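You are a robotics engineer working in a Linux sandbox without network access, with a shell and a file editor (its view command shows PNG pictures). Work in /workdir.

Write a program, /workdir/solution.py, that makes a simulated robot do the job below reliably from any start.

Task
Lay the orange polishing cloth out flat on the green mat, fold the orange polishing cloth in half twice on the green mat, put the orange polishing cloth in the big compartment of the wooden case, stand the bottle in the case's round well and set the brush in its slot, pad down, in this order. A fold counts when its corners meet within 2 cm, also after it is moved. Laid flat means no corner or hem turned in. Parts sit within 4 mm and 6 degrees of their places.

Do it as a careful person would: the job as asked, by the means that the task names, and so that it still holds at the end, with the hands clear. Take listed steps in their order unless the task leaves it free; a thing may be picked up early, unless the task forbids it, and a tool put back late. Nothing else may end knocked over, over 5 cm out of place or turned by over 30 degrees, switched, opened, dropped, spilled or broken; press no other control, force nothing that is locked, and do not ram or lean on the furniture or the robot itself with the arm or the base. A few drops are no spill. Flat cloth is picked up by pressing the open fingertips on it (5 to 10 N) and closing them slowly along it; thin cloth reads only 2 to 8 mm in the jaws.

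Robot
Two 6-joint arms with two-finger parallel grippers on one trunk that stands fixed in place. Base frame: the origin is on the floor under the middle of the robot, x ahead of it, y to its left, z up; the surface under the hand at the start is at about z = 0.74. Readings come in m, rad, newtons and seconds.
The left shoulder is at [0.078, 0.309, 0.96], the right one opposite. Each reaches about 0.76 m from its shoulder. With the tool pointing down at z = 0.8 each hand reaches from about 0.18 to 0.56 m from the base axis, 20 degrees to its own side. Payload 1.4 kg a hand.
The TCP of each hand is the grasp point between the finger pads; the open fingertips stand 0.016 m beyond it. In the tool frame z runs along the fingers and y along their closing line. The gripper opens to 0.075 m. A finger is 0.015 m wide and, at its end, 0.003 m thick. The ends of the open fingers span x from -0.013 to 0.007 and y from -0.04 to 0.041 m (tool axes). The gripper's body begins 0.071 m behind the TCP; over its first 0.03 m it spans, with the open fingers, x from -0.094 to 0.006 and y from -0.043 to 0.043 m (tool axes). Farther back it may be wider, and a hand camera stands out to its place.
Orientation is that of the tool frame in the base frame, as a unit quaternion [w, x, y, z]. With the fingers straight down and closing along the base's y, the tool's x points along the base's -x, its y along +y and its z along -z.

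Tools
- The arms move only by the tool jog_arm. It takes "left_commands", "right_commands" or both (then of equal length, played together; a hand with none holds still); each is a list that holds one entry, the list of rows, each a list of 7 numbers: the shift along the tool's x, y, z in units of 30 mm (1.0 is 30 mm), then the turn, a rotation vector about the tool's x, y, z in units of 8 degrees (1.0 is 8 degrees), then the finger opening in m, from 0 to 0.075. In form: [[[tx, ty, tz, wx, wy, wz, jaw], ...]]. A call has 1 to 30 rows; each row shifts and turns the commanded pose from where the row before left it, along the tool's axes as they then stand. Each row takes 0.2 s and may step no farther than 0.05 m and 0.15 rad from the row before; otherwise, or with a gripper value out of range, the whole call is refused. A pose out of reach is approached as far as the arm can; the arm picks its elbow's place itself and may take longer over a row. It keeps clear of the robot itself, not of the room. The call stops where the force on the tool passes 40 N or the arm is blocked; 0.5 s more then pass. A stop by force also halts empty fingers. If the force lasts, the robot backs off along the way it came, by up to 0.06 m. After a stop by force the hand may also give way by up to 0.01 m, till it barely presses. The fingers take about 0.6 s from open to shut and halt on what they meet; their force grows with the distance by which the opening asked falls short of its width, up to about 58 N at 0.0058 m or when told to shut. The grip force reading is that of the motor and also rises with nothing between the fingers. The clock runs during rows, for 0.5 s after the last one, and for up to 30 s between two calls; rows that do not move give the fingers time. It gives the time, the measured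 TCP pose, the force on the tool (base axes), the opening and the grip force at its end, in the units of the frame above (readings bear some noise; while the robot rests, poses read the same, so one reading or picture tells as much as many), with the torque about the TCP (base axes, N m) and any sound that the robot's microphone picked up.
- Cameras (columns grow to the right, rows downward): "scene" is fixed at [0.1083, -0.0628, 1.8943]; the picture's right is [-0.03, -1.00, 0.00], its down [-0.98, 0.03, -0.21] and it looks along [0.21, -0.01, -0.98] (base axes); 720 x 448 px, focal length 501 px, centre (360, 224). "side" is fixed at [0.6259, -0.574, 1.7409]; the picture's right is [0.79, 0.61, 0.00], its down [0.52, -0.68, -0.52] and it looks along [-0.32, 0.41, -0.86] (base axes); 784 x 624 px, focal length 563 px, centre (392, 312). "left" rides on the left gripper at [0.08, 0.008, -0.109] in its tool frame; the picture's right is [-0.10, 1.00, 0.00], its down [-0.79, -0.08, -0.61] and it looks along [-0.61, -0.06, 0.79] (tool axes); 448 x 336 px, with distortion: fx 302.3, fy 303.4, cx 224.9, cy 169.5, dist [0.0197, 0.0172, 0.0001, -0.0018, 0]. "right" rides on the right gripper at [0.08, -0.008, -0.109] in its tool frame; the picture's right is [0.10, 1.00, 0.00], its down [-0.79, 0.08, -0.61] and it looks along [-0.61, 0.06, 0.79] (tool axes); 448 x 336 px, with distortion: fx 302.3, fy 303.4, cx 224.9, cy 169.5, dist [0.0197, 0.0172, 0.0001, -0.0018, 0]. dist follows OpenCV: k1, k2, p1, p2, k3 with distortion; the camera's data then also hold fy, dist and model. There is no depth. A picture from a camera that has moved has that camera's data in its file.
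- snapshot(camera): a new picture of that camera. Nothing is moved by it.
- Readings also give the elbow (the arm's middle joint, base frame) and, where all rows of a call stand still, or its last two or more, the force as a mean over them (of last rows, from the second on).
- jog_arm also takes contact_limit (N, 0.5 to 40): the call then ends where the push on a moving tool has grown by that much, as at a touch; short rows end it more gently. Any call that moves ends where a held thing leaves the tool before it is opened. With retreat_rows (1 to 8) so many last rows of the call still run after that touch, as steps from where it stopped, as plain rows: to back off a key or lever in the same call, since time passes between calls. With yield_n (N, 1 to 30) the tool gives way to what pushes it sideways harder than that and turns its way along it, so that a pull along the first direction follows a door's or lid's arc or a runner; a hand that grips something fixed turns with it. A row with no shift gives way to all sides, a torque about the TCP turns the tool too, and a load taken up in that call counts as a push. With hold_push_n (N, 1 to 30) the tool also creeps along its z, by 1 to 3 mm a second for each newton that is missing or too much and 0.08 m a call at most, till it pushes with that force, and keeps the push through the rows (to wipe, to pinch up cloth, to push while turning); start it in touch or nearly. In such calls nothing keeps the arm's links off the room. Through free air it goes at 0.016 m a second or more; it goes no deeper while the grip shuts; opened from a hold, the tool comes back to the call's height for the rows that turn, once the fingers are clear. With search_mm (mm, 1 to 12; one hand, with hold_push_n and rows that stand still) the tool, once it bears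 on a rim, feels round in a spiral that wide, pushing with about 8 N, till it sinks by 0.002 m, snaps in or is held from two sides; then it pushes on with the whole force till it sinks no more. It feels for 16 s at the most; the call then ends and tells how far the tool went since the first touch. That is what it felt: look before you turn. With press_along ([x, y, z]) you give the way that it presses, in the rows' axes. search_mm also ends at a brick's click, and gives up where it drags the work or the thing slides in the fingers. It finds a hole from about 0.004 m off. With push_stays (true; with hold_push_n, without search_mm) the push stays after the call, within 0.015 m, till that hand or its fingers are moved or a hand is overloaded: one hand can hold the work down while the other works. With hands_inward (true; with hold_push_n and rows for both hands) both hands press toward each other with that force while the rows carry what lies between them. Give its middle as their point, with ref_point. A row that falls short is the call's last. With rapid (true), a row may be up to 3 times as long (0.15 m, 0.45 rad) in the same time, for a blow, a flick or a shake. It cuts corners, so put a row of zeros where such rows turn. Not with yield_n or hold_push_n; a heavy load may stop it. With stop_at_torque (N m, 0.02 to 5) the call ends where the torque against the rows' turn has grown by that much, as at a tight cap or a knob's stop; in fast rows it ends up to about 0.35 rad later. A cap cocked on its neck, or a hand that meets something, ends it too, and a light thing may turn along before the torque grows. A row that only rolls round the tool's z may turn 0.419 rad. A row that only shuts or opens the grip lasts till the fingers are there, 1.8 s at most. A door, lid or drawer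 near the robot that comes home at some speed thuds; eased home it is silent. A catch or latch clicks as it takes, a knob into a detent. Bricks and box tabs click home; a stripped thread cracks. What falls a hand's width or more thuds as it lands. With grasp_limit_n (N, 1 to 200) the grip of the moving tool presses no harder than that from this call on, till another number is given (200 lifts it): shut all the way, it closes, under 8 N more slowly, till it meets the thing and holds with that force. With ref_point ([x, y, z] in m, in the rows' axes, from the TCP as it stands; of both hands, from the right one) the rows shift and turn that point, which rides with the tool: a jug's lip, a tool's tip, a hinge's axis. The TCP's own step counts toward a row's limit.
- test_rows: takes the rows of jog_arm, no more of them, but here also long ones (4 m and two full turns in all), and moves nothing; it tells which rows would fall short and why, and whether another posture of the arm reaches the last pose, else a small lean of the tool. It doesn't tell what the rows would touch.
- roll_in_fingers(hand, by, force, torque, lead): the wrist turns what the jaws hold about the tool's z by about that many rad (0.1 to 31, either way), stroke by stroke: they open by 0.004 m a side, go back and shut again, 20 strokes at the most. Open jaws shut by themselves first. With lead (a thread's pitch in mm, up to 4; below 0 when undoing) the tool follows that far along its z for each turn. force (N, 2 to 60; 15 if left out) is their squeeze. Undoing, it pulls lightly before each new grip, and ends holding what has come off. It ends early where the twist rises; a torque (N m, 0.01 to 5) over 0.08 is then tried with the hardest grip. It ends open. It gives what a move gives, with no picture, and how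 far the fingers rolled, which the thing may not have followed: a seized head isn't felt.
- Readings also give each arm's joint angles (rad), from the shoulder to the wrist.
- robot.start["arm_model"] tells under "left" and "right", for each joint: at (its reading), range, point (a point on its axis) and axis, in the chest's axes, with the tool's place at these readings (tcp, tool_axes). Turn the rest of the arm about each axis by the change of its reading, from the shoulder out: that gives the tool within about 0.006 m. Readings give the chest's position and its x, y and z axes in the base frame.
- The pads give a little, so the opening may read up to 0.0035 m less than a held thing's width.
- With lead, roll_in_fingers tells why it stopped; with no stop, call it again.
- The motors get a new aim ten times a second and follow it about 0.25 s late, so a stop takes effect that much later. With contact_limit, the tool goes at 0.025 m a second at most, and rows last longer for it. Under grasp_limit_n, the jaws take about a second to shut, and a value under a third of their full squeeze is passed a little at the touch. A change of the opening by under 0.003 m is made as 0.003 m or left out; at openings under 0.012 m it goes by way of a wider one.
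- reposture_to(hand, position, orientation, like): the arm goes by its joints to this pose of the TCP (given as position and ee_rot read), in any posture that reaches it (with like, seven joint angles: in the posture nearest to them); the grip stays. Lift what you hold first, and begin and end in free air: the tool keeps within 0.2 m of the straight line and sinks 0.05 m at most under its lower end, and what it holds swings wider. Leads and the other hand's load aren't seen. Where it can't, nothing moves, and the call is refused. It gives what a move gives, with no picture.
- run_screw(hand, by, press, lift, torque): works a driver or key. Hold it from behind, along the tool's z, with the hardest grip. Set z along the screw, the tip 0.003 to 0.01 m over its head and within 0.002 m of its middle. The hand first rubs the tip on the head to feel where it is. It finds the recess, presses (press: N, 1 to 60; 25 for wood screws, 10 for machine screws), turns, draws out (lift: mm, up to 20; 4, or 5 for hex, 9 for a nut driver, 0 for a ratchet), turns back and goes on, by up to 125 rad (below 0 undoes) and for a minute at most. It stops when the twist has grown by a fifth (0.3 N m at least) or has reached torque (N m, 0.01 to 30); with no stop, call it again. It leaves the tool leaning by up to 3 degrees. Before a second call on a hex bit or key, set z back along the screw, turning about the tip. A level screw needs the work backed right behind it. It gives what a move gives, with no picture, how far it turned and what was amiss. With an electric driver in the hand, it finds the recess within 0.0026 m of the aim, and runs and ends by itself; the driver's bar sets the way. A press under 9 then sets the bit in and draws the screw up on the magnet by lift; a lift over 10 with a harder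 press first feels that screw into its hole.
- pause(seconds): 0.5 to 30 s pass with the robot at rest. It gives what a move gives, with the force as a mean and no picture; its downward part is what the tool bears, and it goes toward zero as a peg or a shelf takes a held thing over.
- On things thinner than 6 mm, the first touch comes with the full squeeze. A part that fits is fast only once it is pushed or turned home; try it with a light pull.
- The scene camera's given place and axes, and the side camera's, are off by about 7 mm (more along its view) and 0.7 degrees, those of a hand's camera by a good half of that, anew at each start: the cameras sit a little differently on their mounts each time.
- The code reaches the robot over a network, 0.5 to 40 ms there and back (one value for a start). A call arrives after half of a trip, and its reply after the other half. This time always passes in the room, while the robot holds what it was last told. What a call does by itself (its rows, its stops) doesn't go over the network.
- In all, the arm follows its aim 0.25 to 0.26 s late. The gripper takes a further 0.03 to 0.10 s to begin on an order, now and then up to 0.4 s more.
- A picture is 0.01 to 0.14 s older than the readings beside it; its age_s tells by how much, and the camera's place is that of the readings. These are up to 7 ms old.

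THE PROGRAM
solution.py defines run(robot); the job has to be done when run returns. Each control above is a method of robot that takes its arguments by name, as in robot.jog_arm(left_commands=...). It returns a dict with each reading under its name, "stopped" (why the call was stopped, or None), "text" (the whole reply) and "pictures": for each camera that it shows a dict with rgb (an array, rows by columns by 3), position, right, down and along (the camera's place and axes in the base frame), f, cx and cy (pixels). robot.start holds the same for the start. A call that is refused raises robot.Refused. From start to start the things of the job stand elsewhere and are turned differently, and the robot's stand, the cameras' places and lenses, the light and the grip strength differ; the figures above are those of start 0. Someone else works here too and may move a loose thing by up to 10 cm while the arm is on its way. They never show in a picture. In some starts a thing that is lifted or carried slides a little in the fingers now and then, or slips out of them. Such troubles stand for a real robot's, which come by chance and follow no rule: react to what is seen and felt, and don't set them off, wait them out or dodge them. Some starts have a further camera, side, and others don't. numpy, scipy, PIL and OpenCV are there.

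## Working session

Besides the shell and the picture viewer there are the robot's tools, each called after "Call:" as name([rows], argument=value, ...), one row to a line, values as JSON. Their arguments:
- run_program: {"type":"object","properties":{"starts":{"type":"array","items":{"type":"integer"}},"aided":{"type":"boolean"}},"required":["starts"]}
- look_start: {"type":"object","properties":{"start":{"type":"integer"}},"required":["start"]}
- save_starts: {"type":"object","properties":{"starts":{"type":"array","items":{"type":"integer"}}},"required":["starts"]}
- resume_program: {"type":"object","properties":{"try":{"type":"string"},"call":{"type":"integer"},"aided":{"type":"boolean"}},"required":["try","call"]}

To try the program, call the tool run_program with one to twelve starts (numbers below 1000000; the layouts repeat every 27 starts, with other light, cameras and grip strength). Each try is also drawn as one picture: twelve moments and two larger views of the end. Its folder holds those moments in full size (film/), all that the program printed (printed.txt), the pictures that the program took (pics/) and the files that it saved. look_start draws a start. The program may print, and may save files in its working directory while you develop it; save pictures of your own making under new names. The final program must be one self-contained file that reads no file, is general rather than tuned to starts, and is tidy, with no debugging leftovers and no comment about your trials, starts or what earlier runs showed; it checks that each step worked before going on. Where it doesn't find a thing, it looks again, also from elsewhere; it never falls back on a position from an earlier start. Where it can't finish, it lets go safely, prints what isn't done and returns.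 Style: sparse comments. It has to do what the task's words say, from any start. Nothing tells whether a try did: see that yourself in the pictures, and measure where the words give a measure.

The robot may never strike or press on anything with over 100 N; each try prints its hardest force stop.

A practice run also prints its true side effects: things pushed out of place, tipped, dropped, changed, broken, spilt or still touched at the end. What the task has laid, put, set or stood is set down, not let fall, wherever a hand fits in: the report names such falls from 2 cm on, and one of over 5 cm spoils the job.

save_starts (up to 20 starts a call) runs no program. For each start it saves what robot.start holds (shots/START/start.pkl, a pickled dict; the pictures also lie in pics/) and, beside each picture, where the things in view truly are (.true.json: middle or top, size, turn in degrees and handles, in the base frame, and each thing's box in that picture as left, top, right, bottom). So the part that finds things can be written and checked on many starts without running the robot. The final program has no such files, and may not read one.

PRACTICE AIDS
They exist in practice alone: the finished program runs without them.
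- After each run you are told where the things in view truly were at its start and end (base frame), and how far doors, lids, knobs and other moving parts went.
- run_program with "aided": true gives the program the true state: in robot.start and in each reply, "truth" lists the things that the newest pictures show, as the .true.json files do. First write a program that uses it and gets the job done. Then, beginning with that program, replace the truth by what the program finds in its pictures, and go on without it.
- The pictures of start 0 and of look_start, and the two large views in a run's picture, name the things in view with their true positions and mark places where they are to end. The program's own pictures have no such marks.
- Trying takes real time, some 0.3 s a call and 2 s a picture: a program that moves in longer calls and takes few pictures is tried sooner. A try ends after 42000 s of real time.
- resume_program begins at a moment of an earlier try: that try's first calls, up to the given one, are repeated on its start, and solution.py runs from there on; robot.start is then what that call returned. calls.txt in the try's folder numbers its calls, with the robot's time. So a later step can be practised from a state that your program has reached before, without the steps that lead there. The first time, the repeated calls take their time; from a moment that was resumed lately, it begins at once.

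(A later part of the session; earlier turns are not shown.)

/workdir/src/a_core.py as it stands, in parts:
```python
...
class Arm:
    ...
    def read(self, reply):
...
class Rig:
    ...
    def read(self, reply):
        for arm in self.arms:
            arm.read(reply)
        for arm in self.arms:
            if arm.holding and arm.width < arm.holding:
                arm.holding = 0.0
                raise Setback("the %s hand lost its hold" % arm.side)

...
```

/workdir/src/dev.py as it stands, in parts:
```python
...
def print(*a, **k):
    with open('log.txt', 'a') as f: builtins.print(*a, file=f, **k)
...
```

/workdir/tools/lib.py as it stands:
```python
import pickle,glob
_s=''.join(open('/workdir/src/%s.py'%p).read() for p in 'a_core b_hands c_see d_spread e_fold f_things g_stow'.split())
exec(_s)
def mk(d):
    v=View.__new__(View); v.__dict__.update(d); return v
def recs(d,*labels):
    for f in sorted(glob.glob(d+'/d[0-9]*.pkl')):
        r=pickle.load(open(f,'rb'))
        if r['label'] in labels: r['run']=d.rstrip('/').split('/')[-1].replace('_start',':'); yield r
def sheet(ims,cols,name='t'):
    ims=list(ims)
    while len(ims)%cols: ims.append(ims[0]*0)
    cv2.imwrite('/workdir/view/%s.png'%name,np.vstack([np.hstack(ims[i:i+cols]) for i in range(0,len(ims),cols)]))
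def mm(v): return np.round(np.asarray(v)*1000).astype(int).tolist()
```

View /workdir/view/t.png

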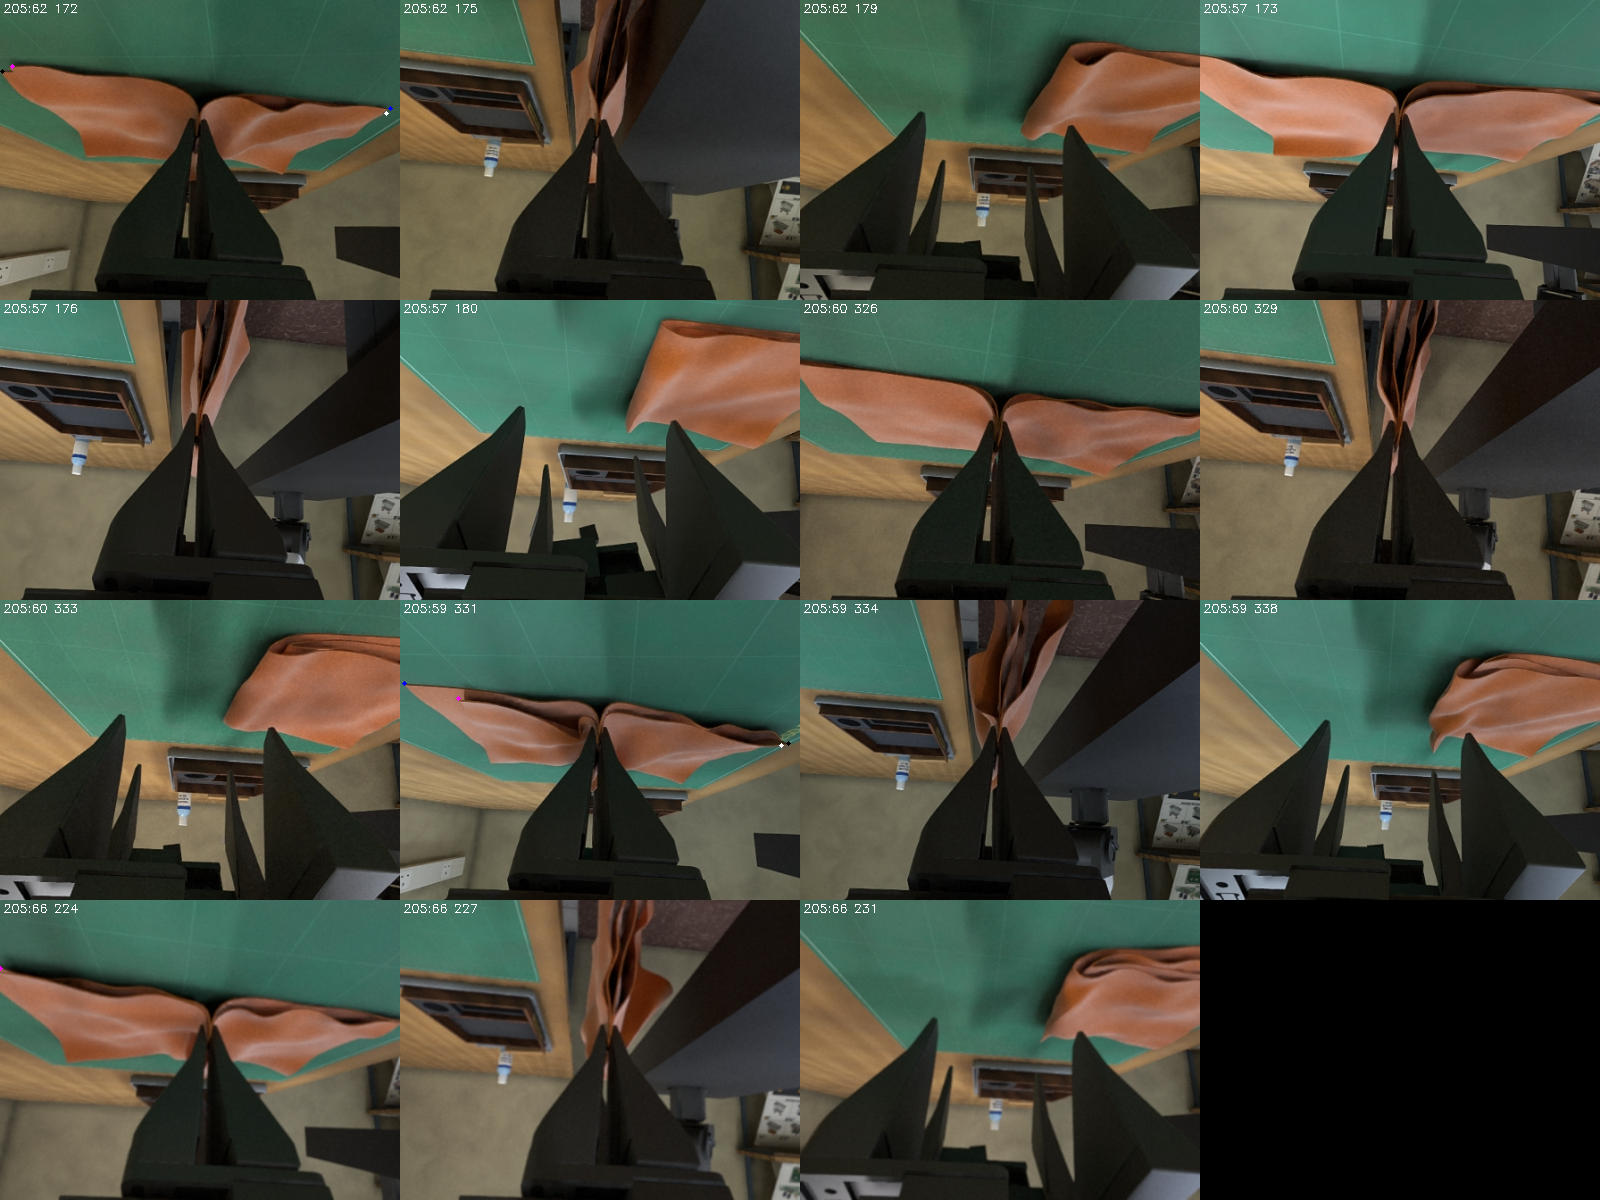

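```bash
cd /workdir && for d in $(ls -d runs/1[89][0-9]_* runs/20[0-4]_* | sort -V); do grep -E 'wedged|\] tow|\] bay' $d/log.txt 2>/dev/null | sed "s|^|${d#runs/} |; s/_start/:/" | sed -E 's/ b \[[^]]*\]//; s/ +/ /g' | cut -c1-100; done | tail -52; grep -n "wedge(" src/exp8[0-8].py src/exp7*.py src/x_*.py src_bak_195/*.py | cut -c1-160 | head
```

```text
189:47 [360] bay 42/42 [[41,-4,-1],[2,6,1],[0,4,1]]
193:14 [172] wedged 0.55 w30 5/6 [[-1,-4,1],[-2,1,-1],[-3,1,-1]]
193:14 [177] bay 16/18 [[2,5,-1],[-8,-8,7],[-8,-7,0]]
194:14 [177] wedged 0.55 w30 7/7 [[-4,5,-2],[-4,6,-1],[-1,4,-1]]
194:14 [179] tow 7/7 [[-6,1,-2],[-7,1,-1],[-4,1,-1]]
194:14 [181] tow 6/6 [[-4,4,-3],[-3,5,-1],[-1,3,-1]]
194:14 [183] bay 4/5 [[-3,3,-2],[-2,3,-1],[0,2,-1]]
195:2 [186] wedged 0.55 w26 19/20 [[8,-16,9],[14,-13,0],[3,-4,0]]
195:2 [188] tow 19/20 [[18,-6,7],[19,2,-1],[5,-1,-1]]
195:2 [190] tow 19/21 [[6,-18,9],[4,-8,-3],[3,-3,0]]
195:2 [192] bay 20/21 [[5,-19,7],[4,-8,-1],[3,-3,-1]]
195:12 [186] wedged 0.25 w21 38/38 [[20,-24,-4],[10,13,-4],[-1,0,-4]]
195:12 [188] tow 37/37 [[31,0,-4],[-2,16,-4],[-2,-1,-4]]
195:12 [190] tow 31/31 [[21,-21,6],[10,8,1],[-1,-3,-5]]
195:12 [192] bay 31/31 [[22,-21,-8],[12,4,-7],[-2,-2,-1]]
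195:30 [222] wedged 0.45 w36 23/24 [[19,-10,1],[15,-12,-1],[2,6,-2]]
195:30 [224] tow 24/24 [[21,3,2],[21,-2,-2],[-1,5,-2]]
195:30 [226] tow 22/29 [[20,-9,12],[18,-13,2],[9,7,-10]]
195:30 [228] bay 23/24 [[20,-8,-5],[17,-13,-10],[0,3,-10]]
195:47 [317] wedged 0.10 w28 13/14 [[11,-1,6],[12,-5,-5],[4,5,-1]]
195:47 [319] tow 13/14 [[9,7,5],[12,5,-5],[-1,5,-1]]
195:47 [321] tow 12/20 [[7,0,10],[10,-2,-10],[2,7,-1]]
195:47 [323] bay 7/13 [[6,2,6],[5,-1,-7],[2,5,-2]]
196:28 [193] wedged 0.45 w17 32/32 [[16,-28,-2],[10,-13,-2],[-6,-4,-1]]
196:28 [195] tow 34/35 [[32,-14,-2],[17,-3,-2],[-1,-6,-1]]
196:28 [197] tow 36/37 [[18,-31,10],[13,-15,2],[-2,-6,-4]]
196:28 [199] bay 34/34 [[19,-28,-2],[14,-14,-2],[-3,-5,-1]]
199:12 [186] wedged 0.40 w18 21/23 [[14,-16,10],[11,-9,-1],[-5,-10,-1]]
199:12 [188] tow 22/25 [[20,3,11],[13,3,-1],[3,-10,-1]]
199:12 [190] tow 25/34 [[17,-18,21],[12,-10,3],[-1,-10,-7]]
199:12 [192] bay 25/26 [[18,-17,9],[15,-10,-1],[-3,-9,-1]]
200:27 [191] wedged 0.35 w40 39/40 [[17,-23,8],[-3,-19,-2],[-21,-17,1]]
200:27 [193] tow 40/41 [[29,-10,9],[8,-17,-2],[-8,-27,1]]
200:27 [195] tow 48/48 [[18,-31,5],[-13,-15,-2],[-27,-14,3]]
200:27 [197] bay 46/46 [[19,-28,8],[-11,-17,-2],[-25,-15,3]]
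201:12 [204] wedged 0.00 w30 19/19 [[0,4,10],[2,-10,0],[6,9,0]]
201:12 [206] tow 78/79 [[2,5,8],[-64,-37,-3],[-64,-20,-3]]
201:12 [208] tow 92/95 [[3,6,3],[-83,2,-17],[-89,7,-21]]
201:12 [210] bay 90/95 [[4,4,0],[-77,10,21],[-86,4,29]]
202:12 [202] wedged 0.00 w2 24/24 [[-1,5,9],[8,2,-1],[15,19,-1]]
204:14 [537] wedged 0.10 w30 7/7 [[-1,2,1],[6,1,0],[0,3,0]]
204:14 [539] tow 7/7 [[-1,2,1],[6,2,0],[-1,3,0]]
204:14 [541] tow 3/4 [[1,1,1],[2,1,-2],[-1,2,-2]]
204:14 [543] bay 3/4 [[-1,1,1],[2,1,-1],[0,2,-1]]
204:27 [290] wedged 0.50 w31 24/24 [[5,-1,1],[17,-5,-2],[-4,7,-2]]
204:27 [292] tow 23/23 [[6,3,0],[16,7,-2],[-7,2,-2]]
204:27 [294] tow 16/16 [[5,-1,1],[10,-3,-2],[-3,7,-3]]
204:27 [296] bay 16/16 [[6,-1,1],[11,-1,-2],[-3,6,-2]]
204:28 [584] wedged 0.30 w32 16/18 [[16,-2,-8],[9,-1,-12],[2,3,-12]]
204:28 [586] tow 17/19 [[17,0,-8],[8,1,-13],[1,4,-13]]
204:28 [588] tow 18/19 [[18,0,-7],[5,-1,-13],[1,3,-13]]
204:28 [590] bay 16/18 [[16,2,-8],[6,-1,-13],[1,2,-13]]
src_bak_195/e_fold.py:85:def wedge(rig, shape, centre, yaw, stack):
src_bak_195/e_fold.py:211:    crease, tilt = wedge(rig, shape, centre, yaw, 0.006)
src_bak_195/exp38.py:1:def wedge(xy, ahead, lean, gap, height=0.0, inner=False):
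src_bak_195/exp38.py:12:        return wedge(inner, ahead, lean, g, min(stack, np.sin(lean) * (g + 0.003)) + h, True)
src_bak_195/exp38.py:31:    print('   apart', mm(apart({R_: R_.aim, L: wedge(edge + depth * d, ahead, lean, gap)[0]})))
src_bak_195/exp38.py:32:    rig.swing({L: wedge(edge - 0.015 * d, ahead, lean, gap, 0.06)[0]}, jaw=gap)
src_bak_195/exp38.py:33:    rig.move({L: [wedge(edge - 0.012 * d, ahead, lean, gap, h)[0] for h in (0.012, 0.002)]}, speed=0.1, rest=1)
src_bak_195/exp38.py:35:    rig.move({L: wedge(edge + depth * d, ahead, lean, gap, 0.001)[0]}, speed=0.04, rest=1)
src_bak_195/exp38.py:37:    rig.send({L: [(L.nominal(wedge(edge + depth * d, ahead, lean, g, 0.002)[0]), g) for g in np.arange(gap - 0.006, 0.011, -0.006)]})
src_bak_195/exp56.py:4:def wedge(rig, shape):
```

```bash
cd /workdir && sed -n 164,173p runs/205_start62/calls.txt | cut -c1-220; sed -n '/^class Arm/,/^class Rig/p' src/a_core.py | sed -n '1,135p'
```

```text
164 244.3 s jog_arm
165 244.3 s snapshot
166 244.4 s snapshot
167 246.1 s jog_arm
168 247.5 s jog_arm
169 251.4 s jog_arm
170 267.4 s jog_arm
171 268.2 s jog_arm
172 268.2 s snapshot
173 270.4 s jog_arm
class Arm:
    """Kinematics of one arm, as read from the motors and as calibrated against the mat."""

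    def __init__(self, side, start):
        self.side = side
        self.sign = s = 1 if side == "left" else -1
        self.base = np.array([0.06, 0.3 * s])
        self.pivots = np.array([[0.06, 0, 0.9191], [0.08, 0, 0.96], [0.08, 0, 1.224], [0.325, 0, 1.284],
                                [0.3645, 0, 1.21], [0.325, 0, 1.1747]]) + [0, 0.3 * s, 0]
        self.axes = np.array([[0, 0, -s], [0, 1, 0], [0, 1, 0], [0, 1, 0], [s, 0, 0], [0, 0, s]], float)
        self.rest_tcp = np.array([0.281, 0.3 * s, 1.0437])
        self.lens = np.array([0.0802, 0.0078, -0.1102] if s > 0 else [0.0792, -0.0067, -0.1089])
        self.lens_axes = rot(np.radians([-28.45, -31.36, 91.71] if s > 0 else [-30.55, -27.72, 81.04]))
        self.error = np.zeros(len(PRIOR))
        self.jaw = OPEN
        self.holding = 0.0
        self.body = 0.0
        self.astray = False
        self.read(start)
        self.command = self.reading

    def read(self, reply):
        w, x, y, z = reply[self.side + "_ee_rot"]
        self.reading = (np.array(reply[self.side + "_position"], float),
                        Rotation.from_quat([x, y, z, w]).as_matrix())
        self.q = np.array(reply[self.side + "_joint angles"], float)[[0, 1, 3, 4, 5, 6]]
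        self.width = reply[self.side + "_grip_width"]
        self.grip = reply[self.side + "_grasp_force"]
        self.force = np.array(reply.get(self.side + "_mean force", reply[self.side + "_wrist_force"]), float)

    def chain(self, q, R=np.eye(3), t=np.zeros(3)):
        pivots, axes = np.zeros((6, 3)), np.zeros((6, 3))
        for i, (o, a) in enumerate(zip(self.pivots, self.axes)):
            pivots[i], axes[i] = R @ o + t, R @ a
            turn = rot(a * (q[i] - REST[i]))
            R, t = R @ turn, t + R @ (o - turn @ o)
        return (R @ self.rest_tcp + t, R @ DOWN), pivots, axes

    def joints(self, pose):
        """Joint angles for a pose, and how far each stays inside its range."""
        p, R = pose
        w = p + R @ WRIST - [*self.base, 0.96]
        yaw = np.arctan2(w[1], w[0])
        M = rot([0, 0, -yaw]) @ R @ DOWN
        pitch, swing = np.arctan2(M[0, 2], M[2, 2]), np.arcsin(np.clip(-M[1, 2], -1, 1))
        roll = np.arctan2(M[1, 0], M[1, 1])
        r, z = np.hypot(w[0], w[1]) - 0.02 + 0.074 * np.sin(pitch), w[2] + 0.074 * np.cos(pitch)
        upper, fore = 0.264, np.hypot(0.245, 0.06)
        c = (r * r + z * z - upper ** 2 - fore ** 2) / (2 * upper * fore)
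        bend = np.arccos(np.clip(c, -1, 1))
        shoulder = np.arctan2(r, z) - np.arctan2(fore * np.sin(bend), upper + fore * np.cos(bend))
        elbow = bend - np.arctan2(0.245, 0.06)
        s = self.sign
        q = np.array([-s * yaw, shoulder, elbow, pitch - shoulder - elbow, s * swing, s * roll]) + REST
        slack = q - LOW
        slack[2] = 1.07 * (0.966 - c)
        return q, np.minimum(slack, HIGH - q)

    def true_chain(self, q):
        (p, R), o, a = self.chain(q)
        wrist = p + R @ WRIST
        masses = np.array([1.2, 1.0, 0.45, 0.4, 0.35, 0.75])
        centres = np.array([(o[1] + o[2]) / 2, (o[2] + o[3]) / 2, o[3], (o[3] + wrist) / 2, wrist,
                            p + R @ [-0.035, 0, -0.09]])
        load = np.zeros(6)
        for i, first in ((1, 0), (2, 1), (3, 3), (4, 4)):
            arm = masses[first:] @ (centres[first:] - o[i])
            load[i] = 9.81 * (a[i, 1] * arm[0] - a[i, 0] * arm[1])
        e = self.error
        # Of the base's error, less shows as the elbow straightens; the mat's share of it stays.
        own, tilt = np.array([e[6:9] @ [-0.084, 0.18, 0.24] + e[17], e[18], e[2]]), np.array([e[3], e[4], 0])
        lever, slip = np.cross(a[2], o[3] - o[2]), own + np.cross(tilt, o[3] - o[0])
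        shown = (1 + (slip @ (o[3] - o[1]) / (0.155 * abs(lever @ (o[3] - o[1])) + 1e-5)) ** 20) ** -0.05
        R = rot(shown * tilt - (1 - shown) * e[19] * UP)
        q = q + e[5:11] + SAG * load + PLAY * np.tanh(load / 0.1)
        return self.chain(q, R, e[:3] - (1 - shown) * own + o[0] - R @ o[0])

    def true(self, pose):
        """Where the tool really is when the motors read `pose`."""
        q = self.joints(pose)[0]
        (p0, R0), (p1, R1) = self.chain(q)[0], self.true_chain(q)[0]
        return p1 + pose[0] - p0, R1 @ rot(rotvec(R0.T @ pose[1]))

    def nominal(self, pose):
        guess = pose
        for _ in range(6):
            p, R = self.true(guess)
            guess = guess[0] + pose[0] - p, rot(rotvec(pose[1] @ R.T @ guess[1]))
            if norm(pose[0] - p) < 0.0005:
                break
        return guess

    def margin(self, pose):
        rough = self.joints(pose)[1].min()
        return self.joints(self.nominal(pose))[1].min() if -0.2 < rough < 0.35 else rough

    @property
    def pose(self):
        return self.true(self.reading)

    @property
    def aim(self):
        return self.true(self.command)

    def pressing(self, pose, newtons, point=(0, 0, TIP)):
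        """The command under which this point of the tool at `pose` bears straight down with this force."""
        q = self.joints(self.nominal(pose))[0]
        (p, R), o, a = self.chain(q)
        return self.chain(q - newtons * np.cross(a, p + R @ point - o)[:, 2] / STIFFNESS)[0]

    def bearing(self, xy):
        return heading(np.asarray(xy)[:2] - self.base)

    def camera(self, pose):
        e = self.error
        return pose[0] + pose[1] @ (self.lens + e[11:14]), pose[1] @ self.lens_axes @ rot(e[14:17])

    def place(self, view):
        """Gives a hand picture the true pose of its camera."""
        if not hasattr(view, "reading"):
            R = view.R @ self.lens_axes.T
            view.reading = (view.pos - R @ self.lens, R)
        view.tool = self.true(view.reading)
        view.pos, view.R = self.camera(view.tool)
        return view

    def slopes(self, view):
        """The twist of the camera for a change of each part of the error."""
        q, error, twists = self.joints(view.reading)[0], self.error, []
        p0, R0 = self.camera(self.true_chain(q)[0])
        for self.error in error + 1e-4 * np.eye(len(error)):
            p, R = self.camera(self.true_chain(q)[0])
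            twists.append([*(p - p0), *(R @ R0.T)[[2, 0, 1], [1, 2, 0]]])
        self.error = error
        return np.array(twists).T / 1e-4
```

```bash
cd /workdir && python3 - <<'EOF'
import glob,re
for d in sorted(glob.glob('runs/205_*'))+glob.glob('runs/204_start14'):
    T={int(l.split()[0]):float(l.split()[1]) for l in open(d+'/calls.txt') if l[0].isdigit()}
    for l in open(d+'/log.txt'):
        m=re.match(r'\s*\[(\d+)\] shut2.* w (\d+)',l)
        if m:
            n=int(m.group(1)); print(d[-7:],n,[round(T[k]-T[k-1],1) for k in range(n-7,n+1)],m.group(2))
    print('   long',[(k,round(T[k]-T[k-1],1)) for k in T if k>1 and T[k]-T[k-1]>9])
EOF
```

```text
start54 510 [0.0, 0.1, 1.6, 1.4, 4.4, 1.7, 2.0, 0.8] 2429
   long [(73, 11.3), (185, 11.4), (219, 15.9), (397, 11.7), (545, 9.3), (579, 9.3), (605, 11.1)]
start55 191 [4.1, 0.1, 0.1, 1.6, 1.4, 3.4, 2.5, 0.7] 2630
start55 388 [4.2, 0.0, 0.1, 1.7, 1.3, 8.4, 2.5, 0.7] 7585
start55 405 [4.2, 0.0, 0.1, 1.7, 1.3, 4.5, 7.2, 0.8] 2529
   long [(73, 11.3), (279, 16.1), (297, 11.7), (438, 10.6), (460, 10.6), (483, 11.5)]
   long [(101, 11.7), (140, 11.2), (270, 11.5), (283, 11.3), (453, 11.5), (515, 10.8), (541, 11.5)]
start57 172 [4.1, 0.0, 0.2, 1.7, 1.4, 14.8, 2.1, 0.7] 8627
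start57 417 [4.3, 0.1, 0.1, 1.6, 1.4, 5.9, 7.4, 0.7] 2059
   long [(73, 15.9), (170, 14.8), (205, 10.2), (310, 11.3), (450, 10.5), (472, 11.0), (499, 11.5)]
start59 330 [0.0, 0.1, 1.8, 1.3, 3.4, 1.9, 1.2, 0.7] 2424
   long [(60, 11.6), (232, 11.6), (365, 9.5), (529, 11.3), (555, 11.4)]
start60 325 [4.2, 0.0, 0.0, 1.7, 1.3, 3.4, 6.5, 0.8] 7032
   long [(147, 16.3), (358, 9.4), (432, 11.3), (509, 16.2), (541, 11.0), (555, 10.8), (569, 10.7), (583, 11.0), (597, 11.3), (611, 11.4), (625, 10.7), (639, 11.2)]
start62 171 [4.4, 0.0, 0.1, 1.7, 1.4, 3.9, 16.0, 0.8] 2232
start62 343 [4.2, 0.0, 0.2, 1.6, 1.4, 4.2, 2.1, 0.8] 2428
start62 499 [0.1, 0.1, 1.6, 1.4, 3.4, 1.1, 1.9, 0.8] 2106
start62 518 [4.0, 0.0, 0.1, 1.9, 1.5, 5.4, 2.0, 0.7] 2500
start62 535 [4.1, 0.0, 0.1, 1.7, 1.5, 4.9, 2.5, 0.8] 2698
start62 552 [4.2, 0.0, 0.1, 1.7, 1.4, 3.7, 1.8, 0.8] 2500
   long [(73, 11.3), (170, 16.0), (204, 9.7), (242, 15.9), (306, 13.0), (418, 11.8), (521, 11.9), (555, 12.0), (568, 11.4), (594, 11.3)]
start63 183 [4.1, 0.1, 0.1, 1.8, 1.3, 3.4, 2.1, 0.8] 2421
start63 200 [4.2, 0.0, 0.1, 1.7, 1.3, 9.2, 2.7, 0.9] 2421
start63 217 [4.1, 0.1, 0.1, 1.6, 1.4, 3.6, 2.4, 0.7] 2421
start63 361 [4.0, 0.0, 0.1, 1.7, 1.4, 13.2, 6.8, 0.7] 2127
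   long [(74, 15.9), (186, 16.6), (198, 9.2), (203, 16.5), (220, 16.6), (359, 13.2), (470, 16.2), (512, 10.7), (526, 10.9), (540, 11.2), (554, 11.1), (568, 11.0), (582, 11.4), (596, 10.8), (610, 10.9)]
   long [(94, 11.9), (208, 20.6), (244, 11.8), (276, 11.3), (363, 11.2), (389, 16.3), (407, 11.6), (468, 12.3), (484, 10.2), (511, 11.7)]
start66 223 [0.0, 0.2, 1.6, 1.3, 3.4, 2.7, 1.2, 0.8] 1930
start66 396 [4.1, 0.0, 0.1, 1.8, 1.4, 4.9, 1.9, 0.7] 2304
start66 413 [3.9, 0.0, 0.1, 1.7, 1.3, 3.4, 6.2, 0.7] 4133
   long [(60, 16.2), (74, 11.3), (144, 11.4), (258, 9.7), (296, 11.3), (399, 16.9), (446, 9.8), (468, 10.1), (496, 11.0)]
   long [(100, 12.2), (189, 11.4), (339, 11.6), (530, 10.2), (558, 11.6)]
   long [(81, 11.5), (193, 11.7), (236, 11.6), (270, 11.7), (327, 15.9), (347, 11.8), (395, 11.6), (443, 11.7), (499, 11.7), (513, 11.1), (527, 11.3), (541, 11.0), (555, 11.2), (569, 10.7), (583, 11.0), (597, 10.8)]
start14 499 [1.6, 1.3, 10.3, 11.6, 0.8, 0.9, 0.0, 0.0] 2233
   long [(73, 11.7), (93, 11.7), (123, 11.3), (176, 11.5), (257, 11.3), (283, 11.7), (329, 11.1), (459, 13.3), (494, 10.3), (495, 11.6), (533, 9.9)]
```

```bash
cd /workdir && python3 tools/rounds.py '205_start5[46]' '205_start64' 2>/dev/null | cut -c1-190; for s in 64 75 80; do python3 tools/rounds.py "205_start$s" | cut -c1-190; done; grep -h "stopped" runs/205_start{54,66,80}/log.txt | grep force | cut -c1-260
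```

```text
205_start54 
     a.24@53
     R:c2~76/w27 t27@68 L:c0~4/w28 h26 fo@87 R:c1~65/w19 h17 ly103 h18 a.33@117
     R:c3~0/w0 R:c3~6/w67 t17@140 notoolL[-7,14] t18@147 L:c2~61/w0 L:c2~42/w0 L:c2~36/w0 t19@180 L:c0~1/w22 h17 fo@198 t28@214 R:c2~3/w9 h29 fo@234 L:c3~81/w100 L:c3~73/w25 h24 ly48 h29 a.1
     R:c0~46/w19 t26@289 L:c2~10/w19 h26 fo@309 R:c1~1/w22 h21 ly187 a.98@343
     m18 m16 m25 rl L:c2~0/w22 R:c1~2/w22 h22 ly195 a1.00@391
     FLIP L:c2~4/w22 R:c1~0/w18 h22 a.88@411
     m20 m35 m26 rl L:c3~10/w16 R:c0~2/w19 h21 ly196 a1.00@459
     m5 m4 FLAT@466,774s
205_start56 
     a.23@53
     R:c0~9/w35 t21@69 L:c2~5/w19 h22 fo@88 R:c1~6/w26 R:c1~20/w26 R:c1~21/w26 h16 ly80 h15 a.30@133
     R:c3~26/w26 t21@148 L:c2~3/w22 h20 fo@167 R:c0~6/w19 h23 ly75 h26 a.42@197
     R:c1~28/w19 t22@212 L:c3~55/w19 h23 fo@232 R:c0~1/w19 h22 ly145 h22 a.47@263
     L:c2~65/w26 t20@278 R:c1~43/w22 h18 fo@296 L:c3~4/w47 L:c3~20/w28 L:c3~10/w28 h15 ly67 h15 a.41@341
     R:c0~1/w26 t22@356 L:c2~80/w28 h21 fo@375 t22@383 R:c1~32/w28 h18 fo@401 L:c3~15/w26 L:c3~17/w28 L:c2~7/w19 h11 ly16 h11 a.24@446
     R:c3~11/w22 t17@461 notoolL[45,-97] t17@471 L:c1~55/w26 h14 fo@490 t15@497 a.16@503
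    
205_start64 
     a.26@53
     R:c0~8/w30 t25@69 L:c2~16/w20 h26 fo@89 R:c1~22/w35 R:c1~12/w37 R:c1~16/w45 h14 ly25 h15 a.25@135
     R:c1~77/w25 t23@150 L:c2~6/w22 h22 fo@169 t24@176 R:c0~63/w30 h24 fo@195 t24@203 L:c2~0/w22 h25 fo@223 R:c1~12/w35 R:c1~11/w37 R:c1~13/w20 h17 ly143 h17 a.41@269
     R:c3~75/w27 t21@284 L:c1~9/w0 L:c1~19/w20 h19 fo@311 R:c0~7/w22 h24 ly74 h25 a.30@343
     R:c3~31/w25 t21@358 L:c2~3/w25 h21 fo@377 t31@384 R:c0~0/w20 h30 fo@402 L:c3~1/w30 L:c3~4/w22 h18 ly36 h18 a.31@440
     R:c1~68/w0 R:c1~73/w18 t22@463 L:c0~22/w22 h19
205_start64 
     a.26@53
     R:c0~8/w30 t25@69 L:c2~16/w20 h26 fo@89 R:c1~22/w35 R:c1~12/w37 R:c1~16/w45 h14 ly25 h15 a.25@135
     R:c1~77/w25 t23@150 L:c2~6/w22 h22 fo@169 t24@176 R:c0~63/w30 h24 fo@195 t24@203 L:c2~0/w22 h25 fo@223 R:c1~12/w35 R:c1~11/w37 R:c1~13/w20 h17 ly143 h17 a.41@269
     R:c3~75/w27 t21@284 L:c1~9/w0 L:c1~19/w20 h19 fo@311 R:c0~7/w22 h24 ly74 h25 a.30@343
     R:c3~31/w25 t21@358 L:c2~3/w25 h21 fo@377 t31@384 R:c0~0/w20 h30 fo@402 L:c3~1/w30 L:c3~4/w22 h18 ly36 h18 a.31@440
     R:c1~68/w0 R:c1~73/w18 t22@463 L:c0~22/w22 h19
205_start75 
     a.24@53
     R:c2~66/w25 t23@68 L:c0~8/w22 h23 fo@87 t27@95 R:c2~4/w22 h27 fo@115 L:c3~19/w18 h15 ly134 h15 a.30@150
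     R:c3~0/w22 t14@165 a.22@171
     t17@184 L:c0~5/w28 h16 fo@203 t29@211 R:c2~1/w22 h28 fo@230 t31@238 L:c0~5/w22 h29 fo@257 a.25@263
     R:c0~89/w28 t15@278 a.23@284
     t19@297 L:c2~44/w14 {the left hand lost its hold} t20@313 L:c3~3/w18 h23 fo@334 R:c2~14/w22 h18 ly199 a.63@365
     rl L:c3~5/w22 R:c2~15/w25 h18 ly148 h18 a.36@396
     L:c0~62/w18 t23@411 R:c1~19/w25 h21 fo@430 L:c0~38/w0 L:c0~50/w0 L:c3~62/w0 t22@462 L:c3~15/w22 h22 fo@485 R:c2~26/w22 h16 ly196 a.82@521
     rl
205_start80 
     a.17@53
     R:c0~6/w44 t21@69 notoolL[30,30] t20@76 L:c2~63/w20 h20 fo@95 R:c1~28/w17 h18 ly137 h17 a.37@126
     R:c0~0/w17 t24@141 L:c2~47/w23 h23 fo@161 t21@168 R:c0~5/w27 h24 fo@188 L:c3~25/w27 L:c3~17/w20 h16 ly177 a.81@230
     rl L:c3~31/w27 R:c0~7/w23 h19 ly186 a.83@264
     rl L:c3~35/w20 R:c0~10/w31 h18 ly196 a.82@298
     R:c3~33/w0 R:c3~32/w20 t23@322 L:c1~27/w20 h24 fo@342 R:c2~17/w17 h15 ly187 a.89@375
     m22 m19 m19 rl L:c1~34/w17 R:c2~4/w20 h20 ly195 a.94@423
     m16 m16 m18 rl L:c1~15/w34 R:c2~1/w20 h21 ly190 a.95@471
     m15 m15 m20 FLIP
   ! stopped 152 row 4 (left hand): the force on the tool passed its limit at 53 N (the readings ['pinch', 'grip', 'send'] [-0.4, 2.0, 1.9] [0.3, -0.8, 0.5] [0.4652, -0.0979, 0.757] [0.4822, -0.249, 0.7647]
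   ! stopped 94 row 4 (right hand): the force on the tool passed its limit at 50 N (the reading ['pinch', 'bear', 'send'] [-0.3, -0.2, -0.3] [-0.6, 0.7, 0.6] [0.5465, 0.1397, 0.765] [0.4858, -0.0025, 0.7585]
   ! stopped 200 row 4 (left hand): the force on the tool passed its limit at 40 N (the readings ['pinch', 'bear', 'send'] [2.9, -3.2, -0.3] [-0.1, -1.0, -0.3] [0.5545, -0.1026, 0.7652] [0.596, -0.2475, 0.7805]
```

```bash
cd /workdir && for s in 60 63 80; do echo == $s; awk '/coarse/{p=1} p' runs/205_start$s/log.txt | head -12 | cut -c1-130; done; cat src/f_things.py | sed -n 1,125p
```

```text
== 60
  [540] coarse    bottle err [0.  1.2 0. ] s0.69 tilt 0.0/0 yaw 0.0/115.0 in case [64, 269, 49]
  [542] close     bottle err [-1.2  0.2  0. ] s0.59 tilt 0.0/0 yaw 0.3/115.0 in case [64, 269, 49]
      band [-0.616 -0.961 -1.577] 0.59 0.32
   tilt 0.3 True
  [544] near      bottle err [-2.3  1.4  0. ] s0.61 tilt 0.0/0 yaw 22.6/115.0 in case [64, 269, 49]
      band [-0.776 -1.05  -1.789] 0.61 0.48
  [546] near      bottle err [-2.6  2.   0. ] s0.63 tilt 0.0/0 yaw 22.6/115.0 in case [64, 269, 49]
      band [-0.771 -1.06  -1.774] 0.63 0.50
     settle 0 [ 4.8 -5.4 24.9]
  [554] coarse    bottle err [-0.5  1.5  0. ] s0.69 tilt 0.0/0 yaw 0.0/114.0 in case [60, 277, 49]
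  [556] close     bottle err [-1.7  0.9 -0. ] s0.59 tilt 0.0/0 yaw -0.8/114.0 in case [60, 277, 49]
      band [-0.613 -0.952 -1.575] 0.59 0.45
== 63
  [511] coarse    bottle err [-0.8  1.2  0. ] s0.65 tilt 0.0/0 yaw 0.0/-4.0 in case [1, 278, 49]
  [513] close     bottle err [0.2 0.  0. ] s0.64 tilt 0.0/0 yaw 0.7/-4.0 in case [1, 278, 49]
      band [-0.689 -1.045 -1.572] 0.64 0.30
   tilt 0.5999999999999999 True
  [515] near      bottle err [-3.2  1.3  0. ] s0.64 tilt 0.0/0 yaw 24.9/-4.0 in case [1, 278, 49]
      band [-0.762 -1.079 -1.719] 0.64 0.54
  [517] near      bottle err [-4.   0.7  0. ] s0.53 tilt 0.0/0 yaw 24.9/-4.0 in case [1, 278, 49]
      band [-0.749 -1.066 -1.883] 0.53 0.21
     settle 0 [ 7.6 -3.3 21.2]
  [525] coarse    bottle err [-1.6  1.2  0. ] s0.66 tilt 0.0/0 yaw 0.0/-7.0 in case [-2, 286, 49]
  [527] close     bottle err [-0.4  0.3 -0. ] s0.63 tilt 0.0/0 yaw 0.0/-7.0 in case [-2, 286, 49]
      band [-0.703 -1.038 -1.556] 0.63 0.51
== 80
  [498] coarse    bottle err [0.  0.7 0. ] s0.66 tilt 0.0/0 yaw 0.0/15.0 in case [60, 164, 54]
  [500] close     bottle err [-1.5  0.2  0. ] s0.56 tilt 0.0/0 yaw 0.2/15.0 in case [60, 164, 54]
      band [-0.871 -1.099 -1.703] 0.56 0.29
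   tilt 0.5999999999999999 True
  [502] near      bottle err [-1.8  0.6  0. ] s0.62 tilt 0.0/0 yaw 4.5/15.0 in case [60, 164, 54]
      band [-0.873 -1.112 -1.76 ] 0.62 0.45
  [504] near      bottle err [-3.1  1.   0. ] s0.56 tilt 0.0/0 yaw 4.5/15.0 in case [60, 164, 54]
      band [-0.858 -1.118 -1.964] 0.56 0.30
     settle 0 [ 8.3 -7.8 25.7]
  [512] coarse    bottle err [-0.3  1.4  0. ] s0.66 tilt 0.0/0 yaw 0.0/9.0 in case [58, 175, 54]
  [514] close     bottle err [-1.7  0.7  0. ] s0.56 tilt 0.0/0 yaw -0.2/9.0 in case [58, 175, 54]
      band [-0.846 -1.085 -1.754] 0.56 0.26


# ---------------------------------------------------------------- seeing the case, the bottle and the brush

TRAY, FLOOR, FRAME, RIM = 0.005, 0.010, 0.0205, 0.031
WELL, SLOT, BAY = np.array([0.0555, -0.0855]), np.array([-0.0275, -0.0855]), np.array([0.0, 0.03])
TRAY_CENTRE, TRAY_HALF = np.array([0.0, 0.042]), np.array([0.0975, 0.1675])


def circle(radius, z, centre=(0, 0), count=24):
    a = np.linspace(0, 2 * np.pi, count + 1)
    return np.c_[centre[0] + radius * np.cos(a), centre[1] + radius * np.sin(a), np.full(len(a), z)]


def frame(half, z, centre=(0, 0)):
    signs = np.array([(1, 1), (-1, 1), (-1, -1), (1, -1), (1, 1)])
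    return np.c_[signs * half + centre, np.full(5, z)]


def segments(line):
    return np.stack([line[:-1], line[1:]], 1)


def turned_to(edges, eye, side):
    """The edges of a level ring whose inner (1) or outer (-1) side faces the eye."""
    return edges[side * cross(edges[:, 1] - edges[:, 0], eye - edges[:, 0]) > 0]


def silhouette(points, eye):
    hull = ConvexHull(points)
    front = hull.equations @ np.r_[eye, 1] > 0
    face, corner = np.nonzero(front[:, None] & ~front[hull.neighbors])
    return points[np.stack([hull.simplices[face, corner - 1], hull.simplices[face, corner - 2]], 1)]


class Thing:
    """A rigid thing of known shape, whose pose is found by laying its edges on those in pictures."""
    spacing = 0.003

    def __init__(self, p, R=np.eye(3)):
        self.p, self.R = np.array(p, float), R
        self.score = self.faintest = self.cover = self.sunk = 0.0

    def point(self, xy):
        return (self.p + self.R[:, :2] @ xy)[:2]

    def local(self, xy):
        return (np.asarray(xy)[:2] - self.p[:2]) @ self.R[:2, :2]

    def contrast(self, step):
        return np.linalg.norm(step, axis=2)

    def probes(self, view, pixels):
        eye = (view.pos - self.p) @ self.R
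        ends = self.edges(eye)
        run = np.r_[0, np.cumsum(np.linalg.norm(ends[:, 1] - ends[:, 0], axis=1))]
        marks = np.arange(self.spacing / 2, run[-1], self.spacing)
        i = np.searchsorted(run, marks) - 1
        along = unit(ends[i, 1] - ends[i, 0])
        P = ends[i, 0] + along * (marks - run[i])[:, None]
        across = unit(np.cross(along, P - eye)) * np.linalg.norm(P - eye, axis=1, keepdims=True) * pixels / view.K[0, 0]
        weight = np.linalg.norm(np.cross(along, unit(P - eye)), axis=1) * (P[:, 2] >= self.sunk)
        return np.vstack([P + across, P - across]), weight / weight.sum()

    def fit(self, view, shift, turn=0.0, rise=0.0, tilt=0.0):
        """Searches round the present pose, drawing ever closer round the best of many trials."""
        random = np.random.default_rng(0)
        doubt, moved = np.array([shift, shift, rise, tilt, tilt, turn]), np.zeros(6)
        spread = np.diag(doubt)
        for pixels in (2.0,) * 4 + (1.4,) * 3 + (1.0,) * 4:
            trials = np.vstack([np.zeros(6), random.normal(size=(400, 6)) @ spread])
            p, R = self.p + trials[:, :3], Rotation.from_rotvec(trials[:, 3:]).as_matrix() @ self.R
            probes, weight = self.probes(view, pixels)
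            seen = view.sample(view.tones(pixels), p[:, None] + probes @ R.transpose(0, 2, 1), np.nan)
            step = self.contrast(seen[:, :len(weight)] - seen[:, len(weight):])
            step = step / (step + 0.25)
            self.cover = np.isfinite(step[0]) @ weight
            cost = 0.004 * (self.cover + 0.01) * (((moved + trials) / (doubt + 1e-9)) ** 2).sum(1)
            best = np.argsort(cost - np.nan_to_num(step, nan=0.3) @ weight)[:16]
            self.p, self.R, moved = p[best[0]], R[best[0]], moved + trials[best[0]]
            spread = np.linalg.qr(np.vstack([(trials[best] - trials[best[0]]) / 5, 0.3 * spread]))[1]
        shown = np.isfinite(step[best[0]]) & (weight > 0)
        self.score = self.faintest = 0.0
        if weight[shown].sum() > 0.05:
            self.score = np.average(step[best[0], shown], weights=weight[shown])
            self.faintest = np.percentile(np.nan_to_num(step[best[0], weight > 0], nan=0.3), 15)
        return self

    def colour(self, view, points):
        """The median colour, as against the table's, at these points."""
        return np.median(view.sample(chroma(view.rgb) - view.wood, (self.p + points @ self.R.T)[None])[0], 0)


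class Case(Thing):
    spacing = 0.004

    def contrast(self, step):
        return np.maximum(step @ [-0.6, -0.3, -0.7], 0)

    def edges(self, eye):
        bay, floor = (segments(frame((0.083, 0.083), z, BAY)) for z in (RIM, FLOOR))
        top, foot = (segments(frame((0.091, 0.121), z)) for z in (RIM, TRAY))
        small = frame((0.083, 0.0275), RIM, (0, WELL[1])), frame((0.049, 0.016), FRAME, SLOT), circle(0.0177, RIM, WELL)
        return np.vstack([bay, turned_to(floor, eye, 1), turned_to(top, eye, 1), turned_to(foot, eye, -1),
                          *map(segments, small)])


class Bottle(Thing):
    name, handle, gap, mouth = "bottle", 0.058, OPEN, RIM
    toe, lean, play = np.array([-0.017, 0, 0]), np.array([0, -0.2, 0]), np.array([0.0032, 0, 0])
    body = np.vstack([circle(r, z) for r, z in ((0.0145, 0), (0.01675, 0.002), (0.01675, 0.0667), (0.0095, 0.0775))])
    cap = np.vstack([circle(0.01025, 0.0775), circle(0.01025, 0.0985)])
    bulk = np.vstack([body, cap])

    def edges(self, eye):
        rings = np.vstack([segments(circle(0.017, z)) for z in (0.0156, 0.0512, 0.059)])
        in_sight = (rings[:, 0, :2] * (eye - rings[:, 0])[:, :2]).sum(1) > 0
        return np.vstack([silhouette(self.body, eye), silhouette(self.cap, eye), rings[in_sight]])

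    def shows(self, view):
        band = circle(0.017, 0.055)
        band = band[(band[:, :2] * unit((view.pos - self.p) @ self.R)[:2]).sum(1).argsort()[-7:]]
        print('      band', self.colour(view, band), '%.2f %.2f' % (self.score, self.faintest))  # DEV
        return self.score > 0.47 and self.colour(view, band)[1] < -0.7
```

```bash
cd /workdir && S=0.45 G=1 python3 tools/fp.py survey 7 230 205_start56:60:350 205_start64:60:280 205_start75:60:265 && python3 -c "
import cv2; print(cv2.imread('view/t.png').shape)"
```

```text
(1204, 1610, 3)
```

View /workdir/view/t.png

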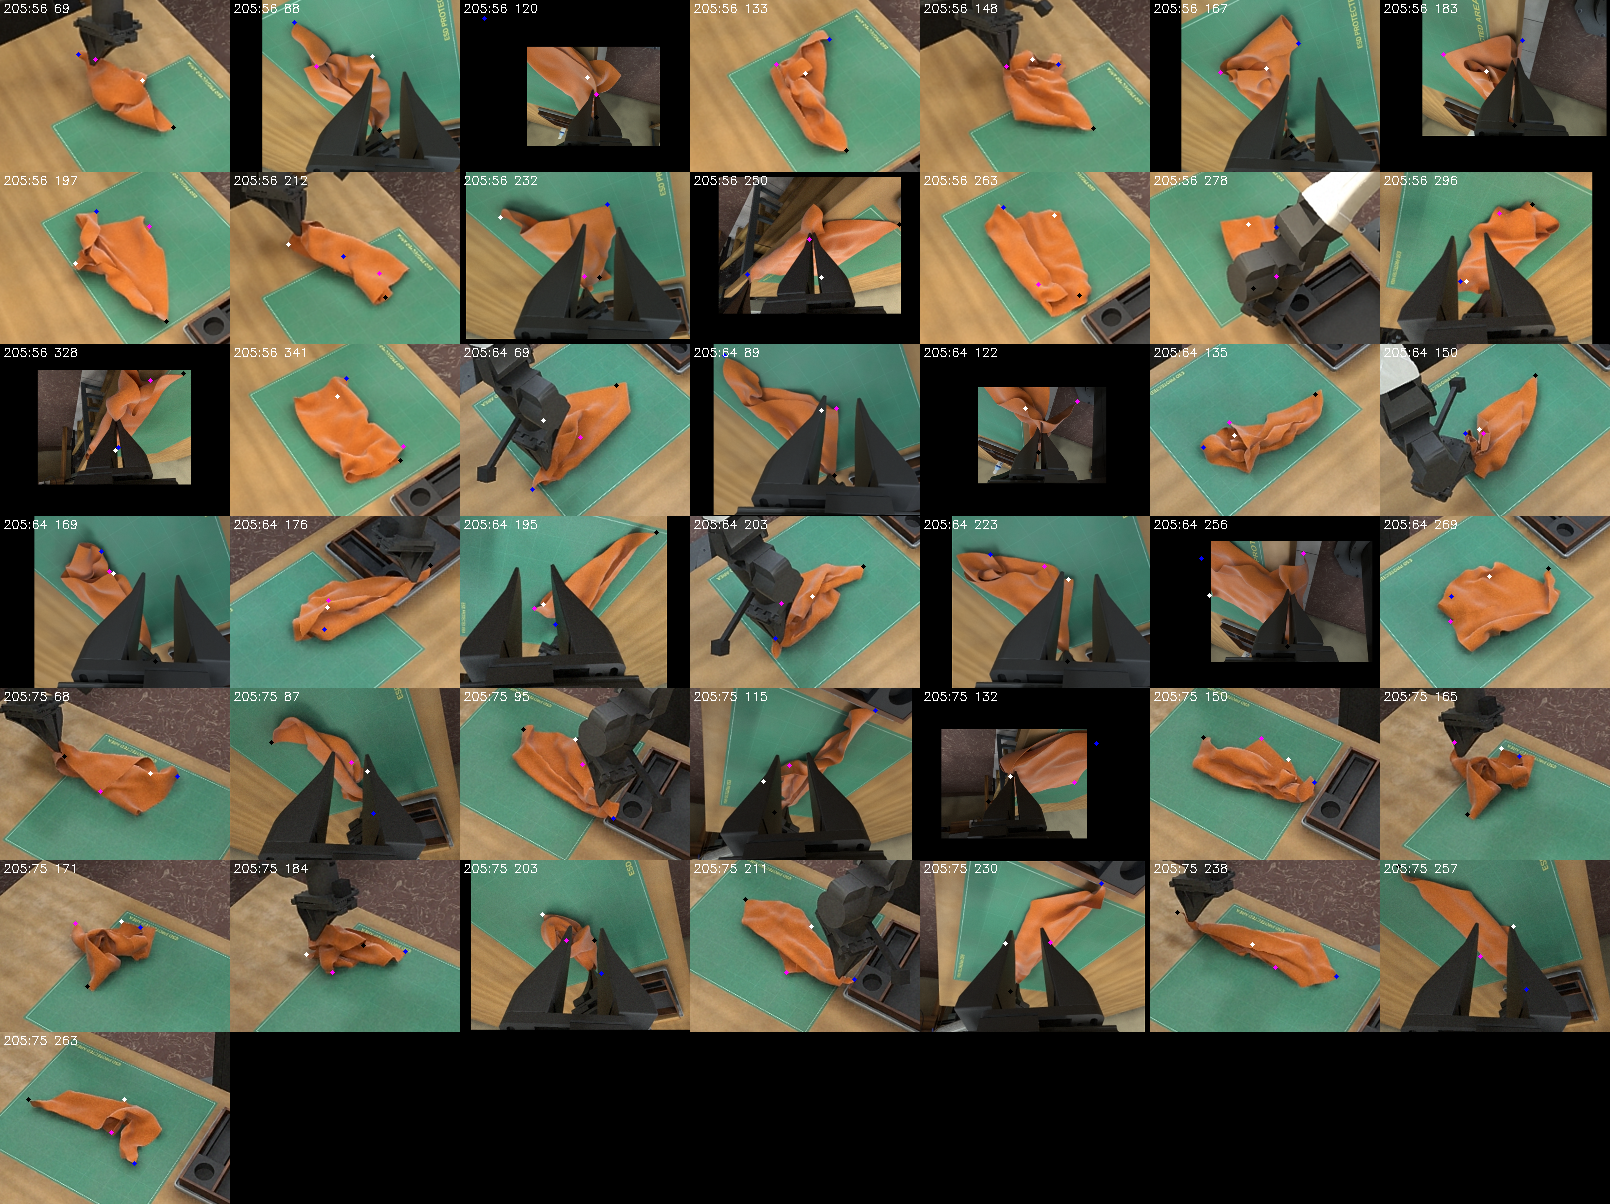

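```bash
cd /workdir && python3 - <<'EOF'
import glob,re,numpy as np
ep=[]
for d in glob.glob('runs/*_start*'):
    n=int(d.split('/')[1].split('_')[0])
    if n<150: continue
    try: L=open(d+'/log.txt').read().split('\n')
    except: continue
    t0=None;last=0;first=True
    for l in L:
        m=re.match(r'\[(\d+) (\d+)s\] +(.*)',l)
        if not m: continue
        t=int(m.group(2)); w=m.group(3)
        if w.startswith('over ') or w=='over' or w=='stowed': continue
        last=t
        if w.startswith('trail') and t0 is None: t0=t-20
        a=re.match(r'free area (\S+)',w)
        if a and float(a.group(1))>0.93 and t0 is not None: ep.append((t-t0,1,first,n)); t0=None; first=False
    if t0 is not None: ep.append((last-t0,0,first,n))
ep=np.array(ep,float)
for f in (1,0):
    e=ep[ep[:,2]==f]; print('first' if f else 'later',len(e))
    for a,b in ((0,140),(140,280),(280,420),(420,560),(560,800)):
        at=e[e[:,0]>a]; ev=((at[:,0]<=b)&(at[:,1]==1)).sum(); ex=(np.minimum(at[:,0],b)-a).sum()
        print('  ',a,b,'at risk',len(at),'events',ev,'mean wait %.0f'%(ex/max(ev,.5)))
print(sorted(set(ep[:,3])))
EOF
```

```text
first 94
   0 140 at risk 94 events 40 mean wait 295
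   140 280 at risk 54 events 10 mean wait 586
   280 420 at risk 27 events 4 mean wait 850
   420 560 at risk 21 events 3 mean wait 923
   560 800 at risk 12 events 4 mean wait 436
later 33
   0 140 at risk 33 events 11 mean wait 374
   140 280 at risk 19 events 10 mean wait 166
   280 420 at risk 6 events 1 mean wait 385
   420 560 at risk 2 events 0 mean wait 456
   560 800 at risk 1 events 1 mean wait 124
[np.float64(165.0), np.float64(166.0), np.float64(189.0), np.float64(195.0), np.float64(196.0), np.float64(198.0), np.float64(204.0), np.float64(205.0)]
```

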